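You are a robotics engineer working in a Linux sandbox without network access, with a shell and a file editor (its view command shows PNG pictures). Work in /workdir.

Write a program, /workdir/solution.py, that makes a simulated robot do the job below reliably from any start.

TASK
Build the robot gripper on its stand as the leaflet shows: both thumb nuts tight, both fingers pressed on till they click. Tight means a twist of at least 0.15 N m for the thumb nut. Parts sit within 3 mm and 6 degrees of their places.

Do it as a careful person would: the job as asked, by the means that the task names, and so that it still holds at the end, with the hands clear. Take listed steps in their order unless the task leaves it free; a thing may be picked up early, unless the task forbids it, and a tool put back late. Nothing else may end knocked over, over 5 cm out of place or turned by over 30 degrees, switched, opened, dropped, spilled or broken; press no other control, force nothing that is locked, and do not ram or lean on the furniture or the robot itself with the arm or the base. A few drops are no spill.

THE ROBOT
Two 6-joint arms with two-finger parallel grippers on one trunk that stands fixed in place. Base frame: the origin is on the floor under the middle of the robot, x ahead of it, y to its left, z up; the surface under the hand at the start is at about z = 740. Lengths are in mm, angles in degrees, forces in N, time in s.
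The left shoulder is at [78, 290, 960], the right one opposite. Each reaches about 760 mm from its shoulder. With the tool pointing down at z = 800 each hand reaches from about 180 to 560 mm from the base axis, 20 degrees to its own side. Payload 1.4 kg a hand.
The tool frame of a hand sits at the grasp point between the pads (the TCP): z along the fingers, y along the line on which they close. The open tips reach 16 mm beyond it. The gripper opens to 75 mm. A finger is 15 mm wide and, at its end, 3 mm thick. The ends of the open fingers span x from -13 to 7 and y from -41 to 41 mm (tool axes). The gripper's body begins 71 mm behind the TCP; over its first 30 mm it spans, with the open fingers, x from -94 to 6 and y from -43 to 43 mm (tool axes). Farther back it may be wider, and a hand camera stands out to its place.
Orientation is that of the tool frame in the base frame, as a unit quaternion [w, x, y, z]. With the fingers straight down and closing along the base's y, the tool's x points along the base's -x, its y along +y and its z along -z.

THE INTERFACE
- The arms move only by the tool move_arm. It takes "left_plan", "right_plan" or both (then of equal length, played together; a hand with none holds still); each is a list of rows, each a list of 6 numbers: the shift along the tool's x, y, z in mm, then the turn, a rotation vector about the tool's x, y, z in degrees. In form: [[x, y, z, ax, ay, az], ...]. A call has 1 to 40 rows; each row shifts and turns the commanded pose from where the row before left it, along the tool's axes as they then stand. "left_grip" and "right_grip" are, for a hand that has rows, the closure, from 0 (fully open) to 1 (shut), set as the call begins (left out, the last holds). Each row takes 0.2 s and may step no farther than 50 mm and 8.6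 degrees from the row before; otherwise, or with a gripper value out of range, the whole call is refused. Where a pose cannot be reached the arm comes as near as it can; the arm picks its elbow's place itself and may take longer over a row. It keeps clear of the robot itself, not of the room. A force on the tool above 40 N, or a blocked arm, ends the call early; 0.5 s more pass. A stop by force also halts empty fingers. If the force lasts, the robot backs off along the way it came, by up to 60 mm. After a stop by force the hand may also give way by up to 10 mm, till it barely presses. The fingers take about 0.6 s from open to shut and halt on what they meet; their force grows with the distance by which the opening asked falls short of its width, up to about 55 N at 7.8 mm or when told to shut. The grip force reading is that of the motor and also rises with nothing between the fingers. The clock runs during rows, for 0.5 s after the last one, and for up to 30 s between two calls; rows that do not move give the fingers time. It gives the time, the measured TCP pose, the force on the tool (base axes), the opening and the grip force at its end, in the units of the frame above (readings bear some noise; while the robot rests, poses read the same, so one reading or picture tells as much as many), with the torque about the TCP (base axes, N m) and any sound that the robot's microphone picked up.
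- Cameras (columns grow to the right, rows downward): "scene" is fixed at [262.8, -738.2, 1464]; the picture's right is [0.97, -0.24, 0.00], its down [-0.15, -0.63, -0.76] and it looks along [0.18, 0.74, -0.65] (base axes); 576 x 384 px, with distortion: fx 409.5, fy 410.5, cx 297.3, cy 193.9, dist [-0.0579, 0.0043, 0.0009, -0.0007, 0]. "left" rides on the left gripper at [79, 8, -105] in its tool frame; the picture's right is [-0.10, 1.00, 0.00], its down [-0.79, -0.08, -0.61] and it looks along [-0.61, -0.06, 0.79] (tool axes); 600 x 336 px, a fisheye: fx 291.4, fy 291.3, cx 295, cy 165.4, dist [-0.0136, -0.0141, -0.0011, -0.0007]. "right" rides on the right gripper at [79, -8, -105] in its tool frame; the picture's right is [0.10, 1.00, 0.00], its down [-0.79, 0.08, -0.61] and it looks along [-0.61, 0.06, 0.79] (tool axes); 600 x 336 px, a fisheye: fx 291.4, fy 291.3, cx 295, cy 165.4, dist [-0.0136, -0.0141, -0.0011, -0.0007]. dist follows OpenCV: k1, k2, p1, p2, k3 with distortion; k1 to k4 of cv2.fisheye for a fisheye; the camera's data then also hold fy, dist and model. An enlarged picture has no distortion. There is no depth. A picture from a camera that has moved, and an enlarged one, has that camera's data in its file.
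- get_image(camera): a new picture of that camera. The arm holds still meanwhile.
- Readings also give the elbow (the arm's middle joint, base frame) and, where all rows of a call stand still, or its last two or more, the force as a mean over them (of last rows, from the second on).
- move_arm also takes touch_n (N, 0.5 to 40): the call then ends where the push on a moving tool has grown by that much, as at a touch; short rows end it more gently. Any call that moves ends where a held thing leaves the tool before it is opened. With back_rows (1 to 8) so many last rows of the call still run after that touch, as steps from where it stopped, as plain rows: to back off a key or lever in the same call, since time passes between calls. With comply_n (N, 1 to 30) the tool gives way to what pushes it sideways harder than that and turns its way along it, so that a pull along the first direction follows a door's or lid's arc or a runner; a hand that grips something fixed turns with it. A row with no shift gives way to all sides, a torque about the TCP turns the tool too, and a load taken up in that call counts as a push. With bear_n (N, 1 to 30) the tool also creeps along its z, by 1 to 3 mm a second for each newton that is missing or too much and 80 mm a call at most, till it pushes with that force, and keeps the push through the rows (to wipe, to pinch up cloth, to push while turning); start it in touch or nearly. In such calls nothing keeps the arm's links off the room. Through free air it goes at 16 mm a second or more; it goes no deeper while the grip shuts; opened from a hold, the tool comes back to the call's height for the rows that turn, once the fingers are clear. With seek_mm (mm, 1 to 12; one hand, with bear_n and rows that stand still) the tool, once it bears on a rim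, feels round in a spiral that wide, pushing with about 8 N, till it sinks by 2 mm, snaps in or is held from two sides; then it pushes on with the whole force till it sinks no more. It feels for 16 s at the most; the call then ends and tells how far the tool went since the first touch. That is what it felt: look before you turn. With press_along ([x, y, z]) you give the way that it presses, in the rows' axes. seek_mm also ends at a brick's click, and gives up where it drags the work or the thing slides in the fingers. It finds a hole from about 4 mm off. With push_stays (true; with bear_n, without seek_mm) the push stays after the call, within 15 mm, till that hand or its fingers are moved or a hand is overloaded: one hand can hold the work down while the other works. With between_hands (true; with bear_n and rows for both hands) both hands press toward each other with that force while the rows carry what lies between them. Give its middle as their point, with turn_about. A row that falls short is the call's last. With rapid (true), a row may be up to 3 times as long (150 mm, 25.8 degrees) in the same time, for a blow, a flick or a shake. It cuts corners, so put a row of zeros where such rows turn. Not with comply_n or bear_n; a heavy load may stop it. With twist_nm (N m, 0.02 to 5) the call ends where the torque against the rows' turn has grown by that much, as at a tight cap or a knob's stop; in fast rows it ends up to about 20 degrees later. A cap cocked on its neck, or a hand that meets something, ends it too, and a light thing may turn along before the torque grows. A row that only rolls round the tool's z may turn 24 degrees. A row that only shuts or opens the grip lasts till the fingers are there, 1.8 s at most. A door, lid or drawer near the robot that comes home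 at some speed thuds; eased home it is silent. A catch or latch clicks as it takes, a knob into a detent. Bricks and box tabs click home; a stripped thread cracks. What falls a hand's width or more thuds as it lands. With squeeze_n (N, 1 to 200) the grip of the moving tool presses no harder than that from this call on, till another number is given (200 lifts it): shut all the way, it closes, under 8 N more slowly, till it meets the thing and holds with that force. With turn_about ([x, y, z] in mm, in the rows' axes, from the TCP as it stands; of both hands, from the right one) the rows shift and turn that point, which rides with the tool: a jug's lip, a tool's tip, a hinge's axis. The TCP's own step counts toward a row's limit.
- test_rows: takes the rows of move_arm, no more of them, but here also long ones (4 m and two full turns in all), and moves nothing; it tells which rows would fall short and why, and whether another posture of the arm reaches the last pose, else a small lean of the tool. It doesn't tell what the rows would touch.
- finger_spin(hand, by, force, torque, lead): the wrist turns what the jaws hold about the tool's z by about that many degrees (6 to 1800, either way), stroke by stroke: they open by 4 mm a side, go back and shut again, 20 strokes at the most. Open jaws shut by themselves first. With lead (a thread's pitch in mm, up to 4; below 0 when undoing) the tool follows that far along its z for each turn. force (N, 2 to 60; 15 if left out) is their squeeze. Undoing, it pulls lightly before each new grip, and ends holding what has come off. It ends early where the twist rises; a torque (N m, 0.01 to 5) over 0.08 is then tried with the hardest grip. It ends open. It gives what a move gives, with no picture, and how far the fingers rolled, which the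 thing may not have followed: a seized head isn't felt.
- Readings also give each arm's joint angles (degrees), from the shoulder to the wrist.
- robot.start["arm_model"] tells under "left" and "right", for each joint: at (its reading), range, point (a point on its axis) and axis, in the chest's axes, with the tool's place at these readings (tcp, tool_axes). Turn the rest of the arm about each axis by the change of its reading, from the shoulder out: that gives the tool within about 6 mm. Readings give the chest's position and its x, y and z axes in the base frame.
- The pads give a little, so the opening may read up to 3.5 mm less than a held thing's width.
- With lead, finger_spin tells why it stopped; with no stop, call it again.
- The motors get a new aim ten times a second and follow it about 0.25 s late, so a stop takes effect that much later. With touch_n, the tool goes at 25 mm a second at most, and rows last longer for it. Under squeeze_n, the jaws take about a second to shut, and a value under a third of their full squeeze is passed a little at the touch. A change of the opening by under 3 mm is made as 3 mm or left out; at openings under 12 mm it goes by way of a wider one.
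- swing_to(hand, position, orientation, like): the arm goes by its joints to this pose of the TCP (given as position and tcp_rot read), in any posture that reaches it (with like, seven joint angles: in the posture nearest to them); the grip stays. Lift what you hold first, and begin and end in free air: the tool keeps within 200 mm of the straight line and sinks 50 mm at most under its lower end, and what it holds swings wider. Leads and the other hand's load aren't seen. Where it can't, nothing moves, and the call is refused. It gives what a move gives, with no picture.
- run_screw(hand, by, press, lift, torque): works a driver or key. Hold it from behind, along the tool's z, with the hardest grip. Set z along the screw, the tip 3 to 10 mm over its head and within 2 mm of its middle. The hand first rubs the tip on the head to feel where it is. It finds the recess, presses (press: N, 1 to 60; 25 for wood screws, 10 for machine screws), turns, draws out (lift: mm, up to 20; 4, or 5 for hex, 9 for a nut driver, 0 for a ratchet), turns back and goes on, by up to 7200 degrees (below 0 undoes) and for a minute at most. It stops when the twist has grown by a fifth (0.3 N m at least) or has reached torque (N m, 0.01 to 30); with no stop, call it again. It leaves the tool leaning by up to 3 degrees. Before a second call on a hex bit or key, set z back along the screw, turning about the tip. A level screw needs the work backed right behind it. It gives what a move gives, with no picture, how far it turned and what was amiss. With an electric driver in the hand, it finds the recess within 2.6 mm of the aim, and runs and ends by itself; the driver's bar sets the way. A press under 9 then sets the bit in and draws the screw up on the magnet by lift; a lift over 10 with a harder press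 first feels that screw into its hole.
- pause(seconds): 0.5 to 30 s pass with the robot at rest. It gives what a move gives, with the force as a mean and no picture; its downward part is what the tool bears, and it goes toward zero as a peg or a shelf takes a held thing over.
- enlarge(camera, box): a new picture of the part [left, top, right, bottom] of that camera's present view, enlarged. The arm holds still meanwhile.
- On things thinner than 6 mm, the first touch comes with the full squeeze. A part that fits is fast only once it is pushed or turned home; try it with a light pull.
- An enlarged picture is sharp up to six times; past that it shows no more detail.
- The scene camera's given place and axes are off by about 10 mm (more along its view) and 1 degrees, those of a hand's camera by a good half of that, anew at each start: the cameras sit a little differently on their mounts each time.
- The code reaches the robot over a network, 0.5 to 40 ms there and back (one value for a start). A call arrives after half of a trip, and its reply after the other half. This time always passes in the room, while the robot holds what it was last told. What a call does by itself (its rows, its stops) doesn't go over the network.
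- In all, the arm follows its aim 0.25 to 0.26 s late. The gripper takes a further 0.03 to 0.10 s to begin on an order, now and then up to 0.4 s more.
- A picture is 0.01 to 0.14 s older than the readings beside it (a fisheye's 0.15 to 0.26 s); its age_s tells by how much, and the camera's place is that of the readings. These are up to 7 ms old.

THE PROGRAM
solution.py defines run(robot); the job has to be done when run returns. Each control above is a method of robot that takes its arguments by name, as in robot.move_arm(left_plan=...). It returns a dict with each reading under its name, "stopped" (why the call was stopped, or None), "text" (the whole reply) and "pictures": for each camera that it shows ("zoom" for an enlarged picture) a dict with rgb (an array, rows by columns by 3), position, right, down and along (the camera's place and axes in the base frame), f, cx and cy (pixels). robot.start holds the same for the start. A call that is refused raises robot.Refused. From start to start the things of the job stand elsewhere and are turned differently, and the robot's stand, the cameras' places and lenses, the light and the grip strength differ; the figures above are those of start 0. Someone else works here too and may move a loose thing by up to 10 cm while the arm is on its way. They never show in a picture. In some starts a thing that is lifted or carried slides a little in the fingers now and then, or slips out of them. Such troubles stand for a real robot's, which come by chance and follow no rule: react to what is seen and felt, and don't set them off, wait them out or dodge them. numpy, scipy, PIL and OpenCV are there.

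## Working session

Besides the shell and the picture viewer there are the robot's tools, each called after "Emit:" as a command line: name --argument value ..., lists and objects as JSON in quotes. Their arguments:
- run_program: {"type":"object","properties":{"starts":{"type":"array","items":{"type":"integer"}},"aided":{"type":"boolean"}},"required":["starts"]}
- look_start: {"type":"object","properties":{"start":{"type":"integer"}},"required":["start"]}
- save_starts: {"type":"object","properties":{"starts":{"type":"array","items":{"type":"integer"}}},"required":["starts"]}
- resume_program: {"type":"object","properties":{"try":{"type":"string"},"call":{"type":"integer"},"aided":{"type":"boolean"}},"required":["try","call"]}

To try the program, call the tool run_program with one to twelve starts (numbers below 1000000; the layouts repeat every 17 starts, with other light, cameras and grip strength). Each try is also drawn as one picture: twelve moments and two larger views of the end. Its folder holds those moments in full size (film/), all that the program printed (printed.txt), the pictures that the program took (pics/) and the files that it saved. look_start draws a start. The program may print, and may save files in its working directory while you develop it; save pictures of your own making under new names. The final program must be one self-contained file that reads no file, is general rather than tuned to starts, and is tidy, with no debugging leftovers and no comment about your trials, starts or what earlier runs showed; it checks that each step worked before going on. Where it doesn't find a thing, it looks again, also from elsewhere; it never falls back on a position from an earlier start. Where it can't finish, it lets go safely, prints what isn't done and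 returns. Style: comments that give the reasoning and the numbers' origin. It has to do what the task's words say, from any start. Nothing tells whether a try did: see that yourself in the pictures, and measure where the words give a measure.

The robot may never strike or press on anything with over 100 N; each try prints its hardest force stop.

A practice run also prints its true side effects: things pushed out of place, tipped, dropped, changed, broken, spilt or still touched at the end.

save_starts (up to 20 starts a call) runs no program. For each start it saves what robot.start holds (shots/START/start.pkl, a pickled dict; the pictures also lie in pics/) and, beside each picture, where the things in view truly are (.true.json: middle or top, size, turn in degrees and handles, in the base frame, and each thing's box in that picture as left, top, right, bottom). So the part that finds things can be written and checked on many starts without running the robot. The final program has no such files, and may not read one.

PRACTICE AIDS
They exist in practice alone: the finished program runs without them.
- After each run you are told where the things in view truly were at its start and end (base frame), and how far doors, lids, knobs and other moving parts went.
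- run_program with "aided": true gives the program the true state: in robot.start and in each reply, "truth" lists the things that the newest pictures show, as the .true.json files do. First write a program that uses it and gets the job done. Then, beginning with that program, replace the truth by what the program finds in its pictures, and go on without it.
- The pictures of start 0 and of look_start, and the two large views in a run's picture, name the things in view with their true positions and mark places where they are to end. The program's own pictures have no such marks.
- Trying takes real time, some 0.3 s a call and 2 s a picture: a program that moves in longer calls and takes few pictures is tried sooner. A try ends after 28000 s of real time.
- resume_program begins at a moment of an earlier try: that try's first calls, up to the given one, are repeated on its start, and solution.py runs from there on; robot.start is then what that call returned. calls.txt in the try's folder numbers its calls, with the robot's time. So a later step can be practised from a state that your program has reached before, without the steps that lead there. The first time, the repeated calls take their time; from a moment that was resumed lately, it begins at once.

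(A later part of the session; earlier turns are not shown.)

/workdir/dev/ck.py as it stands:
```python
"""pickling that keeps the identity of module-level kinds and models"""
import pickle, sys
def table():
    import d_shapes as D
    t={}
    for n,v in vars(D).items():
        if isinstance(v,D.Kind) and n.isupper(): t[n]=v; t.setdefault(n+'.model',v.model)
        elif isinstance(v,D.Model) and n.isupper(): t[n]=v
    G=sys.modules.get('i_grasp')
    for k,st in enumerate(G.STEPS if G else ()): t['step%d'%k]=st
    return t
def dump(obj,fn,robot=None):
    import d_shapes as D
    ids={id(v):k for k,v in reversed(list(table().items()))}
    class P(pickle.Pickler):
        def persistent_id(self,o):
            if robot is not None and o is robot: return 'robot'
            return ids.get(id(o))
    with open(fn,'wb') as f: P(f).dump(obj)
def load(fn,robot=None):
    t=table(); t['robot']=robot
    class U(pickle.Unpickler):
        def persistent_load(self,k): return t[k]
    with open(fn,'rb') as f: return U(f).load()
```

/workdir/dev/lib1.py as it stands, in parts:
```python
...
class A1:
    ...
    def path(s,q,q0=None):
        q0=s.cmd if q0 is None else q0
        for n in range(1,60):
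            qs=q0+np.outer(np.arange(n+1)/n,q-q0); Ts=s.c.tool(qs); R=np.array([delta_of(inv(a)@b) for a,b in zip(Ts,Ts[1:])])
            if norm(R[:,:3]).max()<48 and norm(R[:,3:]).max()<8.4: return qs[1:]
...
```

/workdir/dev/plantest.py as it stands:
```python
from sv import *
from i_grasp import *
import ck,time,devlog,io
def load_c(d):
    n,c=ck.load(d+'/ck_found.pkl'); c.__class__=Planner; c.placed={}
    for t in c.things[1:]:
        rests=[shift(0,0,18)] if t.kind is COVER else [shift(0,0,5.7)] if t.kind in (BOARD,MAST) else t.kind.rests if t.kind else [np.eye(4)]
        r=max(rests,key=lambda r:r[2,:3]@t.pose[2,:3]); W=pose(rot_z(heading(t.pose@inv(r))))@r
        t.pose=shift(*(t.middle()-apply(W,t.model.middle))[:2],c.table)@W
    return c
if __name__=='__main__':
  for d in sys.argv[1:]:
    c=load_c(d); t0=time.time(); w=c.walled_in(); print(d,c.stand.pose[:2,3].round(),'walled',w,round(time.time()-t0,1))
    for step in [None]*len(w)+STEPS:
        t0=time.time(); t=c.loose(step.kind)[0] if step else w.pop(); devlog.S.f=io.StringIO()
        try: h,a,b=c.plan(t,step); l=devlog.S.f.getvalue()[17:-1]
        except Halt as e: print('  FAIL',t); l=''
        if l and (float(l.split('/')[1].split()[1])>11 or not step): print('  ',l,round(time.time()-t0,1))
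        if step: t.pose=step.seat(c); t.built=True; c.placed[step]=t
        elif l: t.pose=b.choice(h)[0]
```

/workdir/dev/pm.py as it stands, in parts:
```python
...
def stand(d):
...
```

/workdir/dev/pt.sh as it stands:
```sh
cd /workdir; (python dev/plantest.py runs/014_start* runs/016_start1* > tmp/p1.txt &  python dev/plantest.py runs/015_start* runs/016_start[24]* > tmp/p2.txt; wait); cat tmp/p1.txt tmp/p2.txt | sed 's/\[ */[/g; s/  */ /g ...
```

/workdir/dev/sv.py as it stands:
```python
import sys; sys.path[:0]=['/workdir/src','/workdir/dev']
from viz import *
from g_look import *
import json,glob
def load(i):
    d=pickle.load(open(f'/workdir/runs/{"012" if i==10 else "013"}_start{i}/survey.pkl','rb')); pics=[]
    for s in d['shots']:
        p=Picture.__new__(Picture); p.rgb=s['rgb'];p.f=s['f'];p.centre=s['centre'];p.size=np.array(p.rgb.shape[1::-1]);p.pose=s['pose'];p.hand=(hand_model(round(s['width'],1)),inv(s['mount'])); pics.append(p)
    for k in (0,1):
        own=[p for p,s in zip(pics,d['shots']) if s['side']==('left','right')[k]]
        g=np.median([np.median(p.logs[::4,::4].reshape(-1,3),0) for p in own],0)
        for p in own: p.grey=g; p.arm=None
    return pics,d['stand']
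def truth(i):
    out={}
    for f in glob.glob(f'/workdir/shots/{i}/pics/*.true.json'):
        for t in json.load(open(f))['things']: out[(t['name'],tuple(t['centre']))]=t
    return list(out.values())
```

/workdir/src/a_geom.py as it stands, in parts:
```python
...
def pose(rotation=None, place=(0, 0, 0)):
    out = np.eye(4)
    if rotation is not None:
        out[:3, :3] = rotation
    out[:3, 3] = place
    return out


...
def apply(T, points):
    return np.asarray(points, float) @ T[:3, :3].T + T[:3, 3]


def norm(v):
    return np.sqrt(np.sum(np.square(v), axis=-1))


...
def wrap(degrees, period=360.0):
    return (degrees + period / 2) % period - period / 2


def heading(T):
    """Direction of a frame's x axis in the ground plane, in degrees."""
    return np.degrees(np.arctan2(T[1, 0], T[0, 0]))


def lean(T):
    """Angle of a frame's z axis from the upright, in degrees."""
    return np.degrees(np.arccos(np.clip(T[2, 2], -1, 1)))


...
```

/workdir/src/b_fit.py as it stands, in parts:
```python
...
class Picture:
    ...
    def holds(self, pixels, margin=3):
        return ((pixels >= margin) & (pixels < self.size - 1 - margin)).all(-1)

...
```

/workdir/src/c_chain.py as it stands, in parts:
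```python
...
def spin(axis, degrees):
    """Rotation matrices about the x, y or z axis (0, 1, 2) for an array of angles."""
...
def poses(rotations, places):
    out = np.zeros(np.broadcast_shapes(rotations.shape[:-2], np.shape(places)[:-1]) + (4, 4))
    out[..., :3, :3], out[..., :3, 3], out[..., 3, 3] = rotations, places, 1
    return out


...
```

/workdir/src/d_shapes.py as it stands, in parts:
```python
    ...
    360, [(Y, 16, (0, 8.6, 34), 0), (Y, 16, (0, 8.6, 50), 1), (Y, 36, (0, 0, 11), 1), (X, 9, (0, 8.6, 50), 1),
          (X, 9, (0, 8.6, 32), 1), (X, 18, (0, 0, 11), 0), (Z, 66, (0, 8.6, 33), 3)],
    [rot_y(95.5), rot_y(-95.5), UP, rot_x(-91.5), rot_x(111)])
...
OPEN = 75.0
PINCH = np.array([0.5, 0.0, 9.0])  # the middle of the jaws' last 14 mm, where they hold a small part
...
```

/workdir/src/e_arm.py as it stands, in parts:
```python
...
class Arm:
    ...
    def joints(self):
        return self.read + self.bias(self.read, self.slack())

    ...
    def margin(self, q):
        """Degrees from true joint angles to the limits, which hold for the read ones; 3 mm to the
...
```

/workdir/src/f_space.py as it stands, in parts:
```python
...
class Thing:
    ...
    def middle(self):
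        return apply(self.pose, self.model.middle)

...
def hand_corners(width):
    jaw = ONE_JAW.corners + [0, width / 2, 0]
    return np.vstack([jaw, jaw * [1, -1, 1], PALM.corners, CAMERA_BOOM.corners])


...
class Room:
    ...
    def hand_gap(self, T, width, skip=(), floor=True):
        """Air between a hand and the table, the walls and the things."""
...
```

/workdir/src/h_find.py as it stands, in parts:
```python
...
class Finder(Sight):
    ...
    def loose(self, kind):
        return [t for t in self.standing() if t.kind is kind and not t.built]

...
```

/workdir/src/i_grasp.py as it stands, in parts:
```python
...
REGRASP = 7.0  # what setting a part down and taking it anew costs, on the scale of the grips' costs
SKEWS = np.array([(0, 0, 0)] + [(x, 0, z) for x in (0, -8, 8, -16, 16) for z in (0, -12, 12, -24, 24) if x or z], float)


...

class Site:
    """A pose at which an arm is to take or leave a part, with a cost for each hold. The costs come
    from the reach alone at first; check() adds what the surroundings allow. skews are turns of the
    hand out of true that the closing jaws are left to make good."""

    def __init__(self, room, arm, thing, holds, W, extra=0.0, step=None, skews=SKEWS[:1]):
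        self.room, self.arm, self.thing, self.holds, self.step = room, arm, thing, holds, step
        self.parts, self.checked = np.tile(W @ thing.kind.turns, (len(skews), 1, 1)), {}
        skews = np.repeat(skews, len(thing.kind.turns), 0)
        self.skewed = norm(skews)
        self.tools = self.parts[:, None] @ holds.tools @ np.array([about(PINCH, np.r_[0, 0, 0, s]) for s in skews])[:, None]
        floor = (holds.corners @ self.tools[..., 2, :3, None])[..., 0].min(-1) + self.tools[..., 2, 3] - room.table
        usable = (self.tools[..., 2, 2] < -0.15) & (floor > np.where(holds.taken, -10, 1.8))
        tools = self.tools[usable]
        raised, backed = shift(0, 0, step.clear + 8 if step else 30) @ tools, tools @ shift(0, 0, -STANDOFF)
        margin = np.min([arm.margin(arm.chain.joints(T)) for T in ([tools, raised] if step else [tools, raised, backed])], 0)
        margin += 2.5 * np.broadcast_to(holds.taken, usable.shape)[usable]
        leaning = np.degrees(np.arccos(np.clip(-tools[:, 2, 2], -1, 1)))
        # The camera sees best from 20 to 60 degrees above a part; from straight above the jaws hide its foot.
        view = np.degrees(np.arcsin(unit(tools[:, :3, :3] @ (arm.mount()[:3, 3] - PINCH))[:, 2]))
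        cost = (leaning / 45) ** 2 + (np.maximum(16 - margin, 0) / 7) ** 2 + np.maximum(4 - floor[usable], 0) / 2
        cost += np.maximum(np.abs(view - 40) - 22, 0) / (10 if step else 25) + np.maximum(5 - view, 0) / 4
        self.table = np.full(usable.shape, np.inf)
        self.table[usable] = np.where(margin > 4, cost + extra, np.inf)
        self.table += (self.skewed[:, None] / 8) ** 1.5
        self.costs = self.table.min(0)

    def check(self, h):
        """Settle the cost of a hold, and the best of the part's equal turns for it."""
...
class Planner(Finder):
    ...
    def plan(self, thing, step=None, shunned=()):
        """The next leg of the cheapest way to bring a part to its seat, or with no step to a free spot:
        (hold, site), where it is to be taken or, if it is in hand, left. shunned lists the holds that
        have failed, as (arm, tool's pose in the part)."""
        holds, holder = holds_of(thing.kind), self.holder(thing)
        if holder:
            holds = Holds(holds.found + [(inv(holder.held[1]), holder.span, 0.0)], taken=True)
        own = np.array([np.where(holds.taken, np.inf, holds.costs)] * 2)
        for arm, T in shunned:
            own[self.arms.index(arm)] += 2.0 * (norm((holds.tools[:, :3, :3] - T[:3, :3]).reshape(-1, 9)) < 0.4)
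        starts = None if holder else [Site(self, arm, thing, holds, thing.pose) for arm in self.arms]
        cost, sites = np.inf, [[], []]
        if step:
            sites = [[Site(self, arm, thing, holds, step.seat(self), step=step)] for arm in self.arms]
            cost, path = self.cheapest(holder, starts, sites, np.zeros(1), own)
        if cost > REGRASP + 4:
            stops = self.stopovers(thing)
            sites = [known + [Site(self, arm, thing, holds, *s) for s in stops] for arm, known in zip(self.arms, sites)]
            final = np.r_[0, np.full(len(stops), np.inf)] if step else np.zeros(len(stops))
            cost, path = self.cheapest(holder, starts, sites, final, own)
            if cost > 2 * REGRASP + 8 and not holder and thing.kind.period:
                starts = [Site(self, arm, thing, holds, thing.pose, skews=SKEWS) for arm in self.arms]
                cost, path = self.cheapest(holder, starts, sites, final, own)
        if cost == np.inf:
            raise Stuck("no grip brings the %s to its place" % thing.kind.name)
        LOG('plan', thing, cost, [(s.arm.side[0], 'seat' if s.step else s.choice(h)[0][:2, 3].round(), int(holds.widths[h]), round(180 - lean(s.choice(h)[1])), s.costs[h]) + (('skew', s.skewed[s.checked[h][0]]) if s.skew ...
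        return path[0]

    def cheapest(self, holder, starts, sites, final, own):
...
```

```bash
cd /workdir; python - <<'E'
p='src/i_grasp.py'; s=open(p).read()
s=s.replace("        return path[0]\n","        S.path = path  # dev\n        return path[0]\n")
open(p,'w').write(s)
p='dev/plantest.py'; s=open(p).read()
s=s.replace("try: h,a,b=c.plan(t,step); l=","try: c.plan(t,step); h,b=devlog.S.path[-1]; l=")
s=s.replace("c.placed={}\n","c.placed={}\n    for a in c.arms: a.snapped=False\n")
s=s.replace("print('  ',l,round(time.time()-t0,1))","print('  ',l,round(time.time()-t0,1),flush=True)")
open(p,'w').write(s)
E
time sh dev/pt.sh; cat tmp/p.txt | cut -c1-200
```

```text
runs/014_start11 [466 -45] walled [thumb nut@[519, -27, 749]/0.82, finger pad@[541, -104, 753]/0.63] 1.8
 finger pad@[541, -104, 753]/0.63 1.50 [[r [541 -104] 23 20 0.49] [r [280 -340] 23 20 1.01]] 0.7
 thumb nut@[519, -27, 749]/0.82 8.86 [[l [519 -27] 22 20 8.35] [l [480 260] 22 20 0.51]] 1.3
 rack@[240, 356, 757]/0.85 11.82 [[l [239 356] 8 10 2.18] [l [340 280] 8 10 0.16] [l [340 280] 16 30 0.44] [l seat 16 30 1.54]] 0.4
 finger@[531, -177, 748]/0.88 19.72 [[r [563 -185] 36 16 0.87] [r [336 -308] 36 16 0.87] [r [336 -308] 16 46 3.45] [r seat 16 50 4.19]] 0.9
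 finger@[370, -380, 748]/0.74 25.53 [[r [348 -405] 36 5 0.86] [r [356 -368] 36 5 0.83] [r [356 -368] 16 46 2.18] [r [340 -340] 16 50 3.15] [r [340 -340] 16 20 1.20] [r seat 16 20 0.20]] 0.9
runs/014_start12 [414 -94] walled [] 0.3
 shell@[228, 150, 763]/0.60 12.49 [[l [228 150] 3 0 1.09] [l [320 190] 3 0 0.00] [r [320 190] 56 20 0.20] [r seat 56 20 0.20]] 0.2
 finger@[265, -373, 748]/0.78 25.70 [[r [296 -384] 36 15 1.13] [r [356 -368] 36 15 1.11] [r [356 -368] 16 46 2.16] [r [340 -340] 16 50 2.78] [r [340 -340] 16 10 1.05] [r seat 16 10 0.15]] 1.0
 camera@[201, -245, 752]/0.75 13.85 [[r [201 -245] 24 30 4.06] [r [340 -340] 24 30 1.30] [r [340 -340] 42 30 0.44] [r seat 42 30 1.04]] 1.0
runs/014_start13 [516 5] walled [finger@[638, -15, 748]/0.87] 0.0
 FAIL finger@[638, -15, 748]/0.87
 cover@[561, -365, 761]/0.80 19.92 [[r [561 -365] 56 0 2.25] [r [260 0] 56 0 1.32] [l [260 0] 56 10 1.65] [l seat 56 10 5.31]] 0.2
 FAIL finger@[638, -15, 748]/0.87
 finger@[625, -251, 748]/0.85 30.55 [[r [594 -239] 16 25 1.42] [r [420 -287] 16 25 1.05] [r [420 -287] 16 35 2.40] [r [420 -320] 16 60 5.92] [r [420 -320] 9 30 1.44] [r seat 9 30 0.44]] 0.9
runs/014_start9 [466 53] walled [finger@[554, 6, 748]/0.84] 0.5
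 finger@[554, 6, 748]/0.84 3.49 [[r [531 -18] 16 34 1.34] [r [360 -307] 16 34 1.34]] 0.8
 finger@[355, -208, 748]/0.88 25.40 [[r [328 -226] 16 5 0.76] [r [340 -313] 16 5 0.76] [l [340 -313] 16 46 2.06] [l [340 340] 16 50 2.69] [l [340 340] 16 20 1.59] [l seat 16 20 0.95]] 1.1
 finger pad@[249, -395, 753]/0.88 11.26 [[r [249 -395] 23 10 1.12] [r [340 -280] 23 10 0.15] [r [340 -280] 16 30 0.44] [r seat 16 30 2.55]] 0.9
runs/016_start14 [467 54] walled [] 0.3
 capacitor@[218, 188, 755]/0.73 18.40 [[r [218 188] 16 10 2.94] [r [300 -320] 16 10 0.05] [r [300 -320] 16 40 1.32] [r seat 16 40 5.08]] 2.4
 shell@[643, 328, 763]/0.88 15.02 [[l [643 328] 3 30 0.44] [l [240 -60] 3 30 0.44] [l [240 -60] 56 10 0.61] [l seat 56 10 2.52]] 0.4
 finger@[331, 123, 747]/0.68 19.88 [[r [339 155] 16 46 2.23] [r [240 -130] 16 50 3.43] [l [240 -130] 16 10 3.87] [l seat 16 10 1.23]] 0.8
 finger@[312, -18, 747]/0.64 29.69 [[r [343 -30] 36 5 2.87 skew 12.00] [r [336 -328] 36 5 0.83] [l [336 -328] 16 46 2.62] [l [320 340] 16 50 2.86] [l [320 340] 16 20 2.14] [l seat 16 20 1.23]] 1.3
runs/016_start15 [517 -46] walled [finger@[606, -86, 747]/0.68] 0.3
 FAIL finger@[606, -86, 747]/0.68
 finger@[630, -249, 747]/0.64 13.39 [[r [643 -219] 16 35 4.98] [r seat 16 60 7.61]] 0.9
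 FAIL finger@[606, -86, 747]/0.68
runs/016_start16 [465 -47] walled [] 0.2
 finger@[373, -36, 748]/0.72 18.04 [[l [350 -59] 36 5 0.83] [l [340 313] 36 5 0.83] [r [340 313] 16 46 2.15] [r seat 16 50 4.10]] 1.0
 finger@[522, -263, 748]/0.85 16.70 [[r [555 -262] 16 46 2.15] [r [400 -340] 16 50 3.03] [r [400 -340] 9 20 1.20] [r seat 9 20 0.20]] 0.9
runs/015_start17 [516 4] walled [] 1.2
 rack@[631, 442, 757]/0.60 12.04 [[l [631 442] 8 30 0.44] [l [260 0] 8 30 1.02] [r [260 0] 16 30 1.54] [r seat 16 30 1.54]] 0.4
 cover@[625, -337, 761]/0.81 11.16 [[r [625 -337] 56 52 7.10 skew 16.00] [r seat 56 50 4.06]] 0.3
 finger@[425, 48, 748]/0.69 19.02 [[l [458 54] 16 46 3.72] [l [340 320] 16 50 2.76] [l [340 320] 16 30 1.70] [l seat 16 30 1.72]] 0.9
 finger@[331, -176, 748]/0.62 18.80 [[r [325 -144] 16 46 3.58] [r [260 -130] 16 50 2.81] [l [260 -130] 9 30 1.84] [l seat 9 30 0.46]] 0.9
runs/015_start18 [415 -95] walled [] 1.2
 deck@[268, 282, 748]/0.76 12.40 [[l [268 282] 56 10 0.55] [l [400 190] 56 10 0.41] [l [400 190] 56 30 1.23] [l seat 56 30 3.21]] 0.2
 finger@[267, -302, 748]/0.78 17.11 [[r [299 -304] 36 5 1.47] [r [376 -368] 36 5 0.83] [r [376 -368] 16 46 2.15] [r seat 16 50 2.53]] 0.9
 finger@[534, -247, 748]/0.81 23.62 [[r [543 -215] 16 35 6.50 skew 14.42] [r [360 -340] 16 60 6.46] [r [360 -340] 16 10 1.11] [r seat 16 10 0.43]] 1.0
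runs/015_start19 [465 55] walled [rack@[549, 20, 757]/0.89] 0.9
 rack@[549, 20, 757]/0.89 0.89 [[l [549 20] 8 30 0.44] [l [340 -190] 8 30 0.44]] 0.4
 finger@[267, 188, 748]/0.80 25.30 [[l [292 210] 36 5 0.92] [l [356 312] 36 5 0.83] [l [356 312] 16 46 2.08] [l [340 340] 16 50 2.94] [l [340 340] 16 20 1.20] [l seat 16 20 0.20]] 0.9
 finger@[367, 119, 748]/0.79 19.54 [[l [353 89] 16 35 2.35] [l [340 -190] 16 60 5.96] [r [340 -190] 16 30 1.44] [r seat 16 30 0.67]] 1.1
runs/015_start20 [465 -44] walled [finger@[499, -139, 748]/0.82] 0.3
 finger@[499, -139, 748]/0.82 5.67 [[r [475 -161] 16 34 1.96] [r [260 227] 16 34 2.89]] 0.9
 finger@[303, -142, 748]/0.70 26.02 [[l [322 -115] 16 6 3.69] [l [224 -158] 16 6 2.59] [r [224 -158] 16 35 3.27] [r seat 16 60 6.86]] 1.0
 finger@[260, 260, 748]/0.82 28.33 [[l [260 227] 16 35 3.90] [l [340 280] 16 60 7.39] [l [340 280] 16 40 2.03] [l seat 16 40 4.89]] 1.0
runs/015_start21 [466 -46] walled [] 1.2
 capacitor@[470, 39, 755]/0.80 17.01 [[l [470 39] 16 40 2.68] [l [240 -40] 16 40 2.48] [r [240 -40] 16 10 1.19] [r seat 16 10 1.66]] 2.3
 finger@[359, -150, 748]/0.66 21.79 [[r [392 -154] 16 6 2.83 skew 12.00] [r [356 -368] 16 6 0.76] [r [356 -368] 16 46 2.34] [r seat 16 50 4.93]] 1.2
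 finger@[512, -293, 748]/0.90 25.49 [[r [479 -295] 16 5 0.76] [r [356 -312] 16 5 1.03] [r [356 -312] 16 46 3.01] [r [340 -340] 16 50 2.83] [r [340 -340] 16 10 1.05] [r seat 16 10 0.21]] 0.9
runs/015_start22 [465 57] walled [] 0.3
 finger@[372, -23, 748]/0.66 14.30 [[r [368 10] 16 36 7.05] [r seat 16 60 6.44]] 0.8
 finger@[374, 228, 748]/0.75 27.53 [[l [405 237] 16 16 0.87] [l [356 312] 16 16 0.87] [l [356 312] 16 46 2.53] [l [340 340] 16 50 2.65] [l [340 340] 16 20 2.89] [l seat 16 20 0.95]] 1.1
runs/015_start23 [465 103] walled [] 0.4
 finger@[232, -132, 748]/0.79 21.34 [[r [263 -143] 36 15 2.43] [r [340 -267] 36 15 1.14] [r [340 -267] 16 35 2.29] [r seat 16 60 6.47]] 0.8
 finger@[366, -58, 748]/0.83 19.55 [[r [389 -34] 16 46 3.67] [r [260 -190] 16 50 2.71] [l [260 -190] 9 30 2.60] [l seat 9 30 0.44]] 1.0
runs/016_start24 [566 -95] walled [] 0.1
 shell@[385, 83, 763]/0.96 12.55 [[r [385 83] 56 50 4.61] [r seat 56 50 5.94]] 0.5
 deck@[517, 129, 748]/0.72 13.71 [[l [517 129] 56 0 0.05] [l [280 0] 56 0 0.10] [r [280 0] 56 40 2.49] [r seat 56 40 3.22]] 0.4
 FAIL finger@[694, -10, 748]/0.80
 finger@[642, -203, 748]/0.84 20.83 [[r [666 -181] 16 46 2.56] [r [280 -280] 16 50 3.04] [r [280 -280] 16 40 2.90] [r seat 16 40 3.21]] 0.9
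runs/016_start25 [416 -46] walled [] 1.2
 rack@[202, 375, 757]/0.87 14.49 [[l [202 375] 16 30 3.75] [l [340 190] 16 30 1.34] [l [340 190] 8 30 0.44] [l seat 8 30 0.46]] 0.5
 finger@[241, 5, 748]/0.75 16.73 [[l [221 -22] 16 46 3.46] [l [340 280] 16 50 2.75] [l [340 280] 16 20 1.20] [l seat 16 20 0.20]] 1.0
 finger@[368, -229, 748]/0.86 20.63 [[r [356 -198] 16 36 2.88] [r [400 -340] 16 60 6.53] [r [400 -340] 9 10 1.05] [r seat 9 10 0.05]] 1.0
 finger pad@[210, -439, 753]/0.80 11.55 [[r [210 -439] 23 40 5.14] [r seat 23 40 5.15]] 0.6
runs/016_start44 [465 -45] walled [rack@[557, -58, 757]/0.67] 0.1
 rack@[557, -58, 757]/0.67 3.36 [[r [557 -58] 16 30 0.44] [r [240 130] 16 30 2.41]] 0.4
 finger@[251, -350, 748]/0.81 26.44 [[r [219 -358] 16 16 1.47] [r [436 -292] 16 16 1.16] [r [436 -292] 16 46 2.15] [r [420 -320] 16 50 2.78] [r [420 -320] 16 10 1.12] [r seat 16 10 0.99]] 1.0
real	1m11.826s
user	2m1.788s
sys	0m0.462s
```

```bash
cd /workdir; cat > dev/far.py <<'E'
from plantest import *
rng=np.random.default_rng(0)
for d,xy in (('runs/014_start13',(638,-15)),('runs/016_start15',(606,-86)),('runs/016_start24',(694,-10))):
    c=load_c(d); t=min(c.loose(FINGER),key=lambda t:norm(t.middle()[:2]-xy))
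    print(d,'stand',c.stand.pose[:2,3].round(),'base',apply(t.pose,[0,0,9]).round(),'tip',apply(t.pose,[0,8.6,60]).round(),'y axis',t.pose[:3,1].round(2),'near',[u for u in c.things if u is not t and norm(u.middle()-t.middle())<130], 'easel',apply(inv(c.stand.pose),c.easel[:3,3]).round(), round(heading(c.easel)))
    for arm in c.arms:
      for name,p in (('base',(0,0,9)),('mid',(0,8.6,30)),('tip',(0,8.6,58))):
        P=apply(t.pose,p); n=40000
        R=spin(2,rng.uniform(0,360,n))@spin(1,180-rng.uniform(0,70,n))@spin(2,rng.uniform(0,360,n))
        T=poses(R,P-R@np.array([.5,0,11])); q=arm.chain.joints(T); m=arm.margin(q)
        fl=(T[:,2,:3]@hand_corners(30).T).min(1)+T[:,2,3]-c.table
        ok=np.flatnonzero((m>0)&(fl>0)); 
        good=[k for k in ok[:600] if c.hand_gap(T[k],36,[t],floor=False)>2]
        if len(good):
            y=T[good,:3,1]; yaw=wrap(np.degrees(np.arctan2(y[:,1],y[:,0]))-np.degrees(np.arctan2(t.pose[1,1],t.pose[0,1])),180); roll=np.degrees(np.arcsin(np.abs(y[:,2])))
            k=(np.hypot(yaw,roll)).argmin()
            print('  ',arm.side,name,'reach',(m>0).sum(),'floor',len(ok),'free',len(good),'yaw range',np.percentile(yaw,[0,25,50,75,100]).round(),'best yaw,roll,lean,margin',round(yaw[k]),round(roll[k]),round(180-lean(T[good[k]])),round(m[good[k]]))
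        else: print('  ',arm.side,name,'reach',(m>0).sum(),'floor',len(ok),'none free')
E
python dev/far.py
```

```text
runs/014_start13 stand [516.   5.] base [635. -39. 750.] tip [649.  10. 745.] y axis [ 0.99 -0.11  0.  ] near [] easel [ 30. 210.   0.] -89
   left base reach 2583 floor 32 none free
   left mid reach 2593 floor 3 free 2 yaw range [39. 39. 40. 40. 40.] best yaw,roll,lean,margin 39 0 48 5
   left tip reach 3012 floor 0 none free
   right base reach 3713 floor 96 free 41 yaw range [-59. -51. -40. -33. -19.] best yaw,roll,lean,margin -19 1 48 15
   right mid reach 2919 floor 3 free 1 yaw range [-46. -46. -46. -46. -46.] best yaw,roll,lean,margin -46 0 42 6
   right tip reach 2271 floor 0 none free
runs/016_start15 stand [517. -46.] base [ 626. -100.  750.] tip [590. -63. 745.] y axis [0.59 0.81 0.  ] near [fix@[505, -46, 797]/1.00] easel [-20. 202.   0.] -84
   left base reach 1910 floor 7 none free
   left mid reach 2768 floor 2 none free
   left tip reach 3873 floor 0 none free
   right base reach 5732 floor 437 free 242 yaw range [-90. -63. -11.  65.  89.] best yaw,roll,lean,margin 1 8 27 5
   right mid reach 6043 floor 74 free 48 yaw range [-89. -70.  20.  71.  89.] best yaw,roll,lean,margin 11 2 29 3
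   right tip reach 6859 floor 0 none free
runs/016_start24 stand [566. -95.] base [716. -20. 750.] tip [673.   9. 745.] y axis [0.4  0.92 0.  ] near [] easel [ 50. 170.   0.] -88
   left base reach 681 floor 0 none free
   left mid reach 1397 floor 0 none free
   left tip reach 2325 floor 0 none free
   right base reach 953 floor 0 none free
   right mid reach 1218 floor 0 none free
   right tip reach 1852 floor 0 none free
```

```bash
cd /workdir; python - <<'E'
p='src/i_grasp.py'; s=open(p).read()
s=s.replace('''SKEWS = np.array([(0, 0, 0)] + [(x, 0, z) for x in (0, -8, 8, -16, 16) for z in (0, -12, 12, -24, 24) if x or z], float)
''','''# Turns of a hand out of true that the closing jaws make good: one jaw raised, more lean, another heading.
SKEWS = np.array(list(product((0, -8, 8, -16, 16), (0, -3.3, 3.3), (0, -10, 10, -20, 20, -28, 28))), float)
''')
s=s.replace('''    from the reach alone at first; check() adds what the surroundings allow. skews are turns of the
    hand out of true that the closing jaws are left to make good."""''','''    from the reach alone at first; check() adds what the surroundings allow."""''')
a=s.index("        self.skewed = norm(skews)"); b=s.index("        usable = (self.tools")
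s=s[:a]+'''        self.skewed = np.hypot(skews[:, 0], skews[:, 2])
        self.tools = self.parts[:, None] @ holds.tools
        if skews.any():
            self.tools = skewed(self.tools, skews)
        floor = (holds.corners @ self.tools[..., 2, :3, None])[..., 0].min(-1) + self.tools[..., 2, 3] - room.table
        rise = np.clip(2.2 - floor, 0, 3.0 * skews.any())
        self.tools[..., 2, 3] += rise
        floor += rise
'''+s[b:]
s=s.replace("        self.table += (self.skewed[:, None] / 8) ** 1.5\n","        self.table += (self.skewed[:, None] / 8) ** 1.5 + rise\n")
s=s.replace('''class Site:
''','''def skewed(tools, skews):
    """Rows of tool poses, each row turned about the jaws' tips by one of the skews."""
    tips = tools @ np.r_[PINCH, 1]
    facing = spin(2, np.degrees(np.arctan2(-tools[..., 0, 1], tools[..., 1, 1])))
    roll, pitch, yaw = (spin(k, skews[:, k, None]) for k in range(3))
    R = facing @ yaw @ roll @ pitch @ np.swapaxes(facing, -1, -2) @ tools[..., :3, :3]
    return poses(R, tips[..., :3] - R @ PINCH)


class Site:
''',1)
s=s.replace("(self.skewed[s] / 2, OPEN)","(self.skewed[s] / 2, OPEN)")
open(p,'w').write(s)
p='src/d_shapes.py'; s=open(p).read()
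s=s.replace("(X, 18, (0, 0, 11), 0), (Z, 66, (0, 8.6, 33), 3)]","(X, 18, (0, 0, 11), 0), (Z, 66, (0, 8.6, 33), 3), (Y, 16, (0, 8.6, 60), 3)]")
open(p,'w').write(s)
E
python dev/plantest.py runs/014_start13 runs/016_start15 > tmp/p1.txt & python dev/plantest.py runs/016_start24 runs/015_start17; wait; cat tmp/p1.txt
```

```text
runs/016_start24 [566. -95.] walled [] 1.3
   shell@[385, 83, 763]/0.96 12.55 [[r [385.  83.] 56 50 4.61] [r seat 56 50 5.94]] 0.7
   deck@[517, 129, 748]/0.72 13.71 [[l [517. 129.] 56 0 0.05] [l [280.   0.] 56 0 0.10] [r [280.   0.] 56 40 2.49] [r seat 56 40 3.22]] 0.5
   finger@[694, -10, 748]/0.80 20.70 [[l [724. -23.] 16 46 3.68] [l [280. 130.] 16 50 2.82] [r [280. 130.] 9 30 1.44] [r seat 9 30 0.44]] 1.0
   finger@[642, -203, 748]/0.84 20.83 [[r [ 666. -181.] 16 46 2.56] [r [ 280. -280.] 16 50 3.04] [r [ 280. -280.] 16 40 2.90] [r seat 16 40 3.21]] 1.0
runs/015_start17 [516.   4.] walled [] 0.2
   rack@[631, 442, 757]/0.60 12.04 [[l [631. 442.] 8 30 0.44] [l [260.   0.] 8 30 1.02] [r [260.   0.] 16 30 1.54] [r seat 16 30 1.54]] 0.4
   finger@[425, 48, 748]/0.69 19.02 [[l [458.  54.] 16 46 3.72] [l [340. 320.] 16 50 2.76] [l [340. 320.] 16 30 1.70] [l seat 16 30 1.72]] 0.9
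   finger@[331, -176, 748]/0.62 18.80 [[r [ 325. -144.] 16 46 3.58] [r [ 260. -130.] 16 50 2.81] [l [ 260. -130.] 9 30 1.84] [l seat 9 30 0.46]] 0.9
runs/014_start13 [516.   5.] walled [finger@[638, -15, 748]/0.87] 1.2
   finger@[638, -15, 748]/0.87 10.42 [[r [634. -48.] 36 48 7.05 skew 20.00] [r [ 404. -292.] 36 44 1.99]] 1.2
   cover@[561, -365, 761]/0.80 19.92 [[r [ 561. -365.] 56 0 2.25] [r [260.   0.] 56 0 1.32] [l [260.   0.] 56 10 1.65] [l seat 56 10 5.31]] 0.3
   finger@[420, -320, 748]/0.87 16.30 [[r [ 404. -292.] 16 26 3.85] [r seat 16 70 10.39]] 0.9
   finger@[625, -251, 748]/0.85 29.88 [[r [ 594. -239.] 16 28 1.20] [r [ 420. -353.] 16 25 1.05] [r [ 420. -353.] 16 36 2.83] [r [ 420. -320.] 16 60 2.86] [r [ 420. -320.] 9 30 1.44] [r seat 9 30 0.44]] 1.2
runs/016_start15 [517. -46.] walled [finger@[606, -86, 747]/0.68] 0.3
   finger@[606, -86, 747]/0.68 11.32 [[r [ 633. -105.] 16 27 6.21 skew 12.81] [r [212. -24.] 16 26 3.05]] 1.7
   finger@[240, -40, 747]/0.68 21.90 [[r [212. -24.] 16 32 3.62 skew 10.00] [r [ 260. -130.] 16 60 3.02] [l [ 260. -130.] 9 40 1.90] [l seat 9 40 1.05]] 1.3
```

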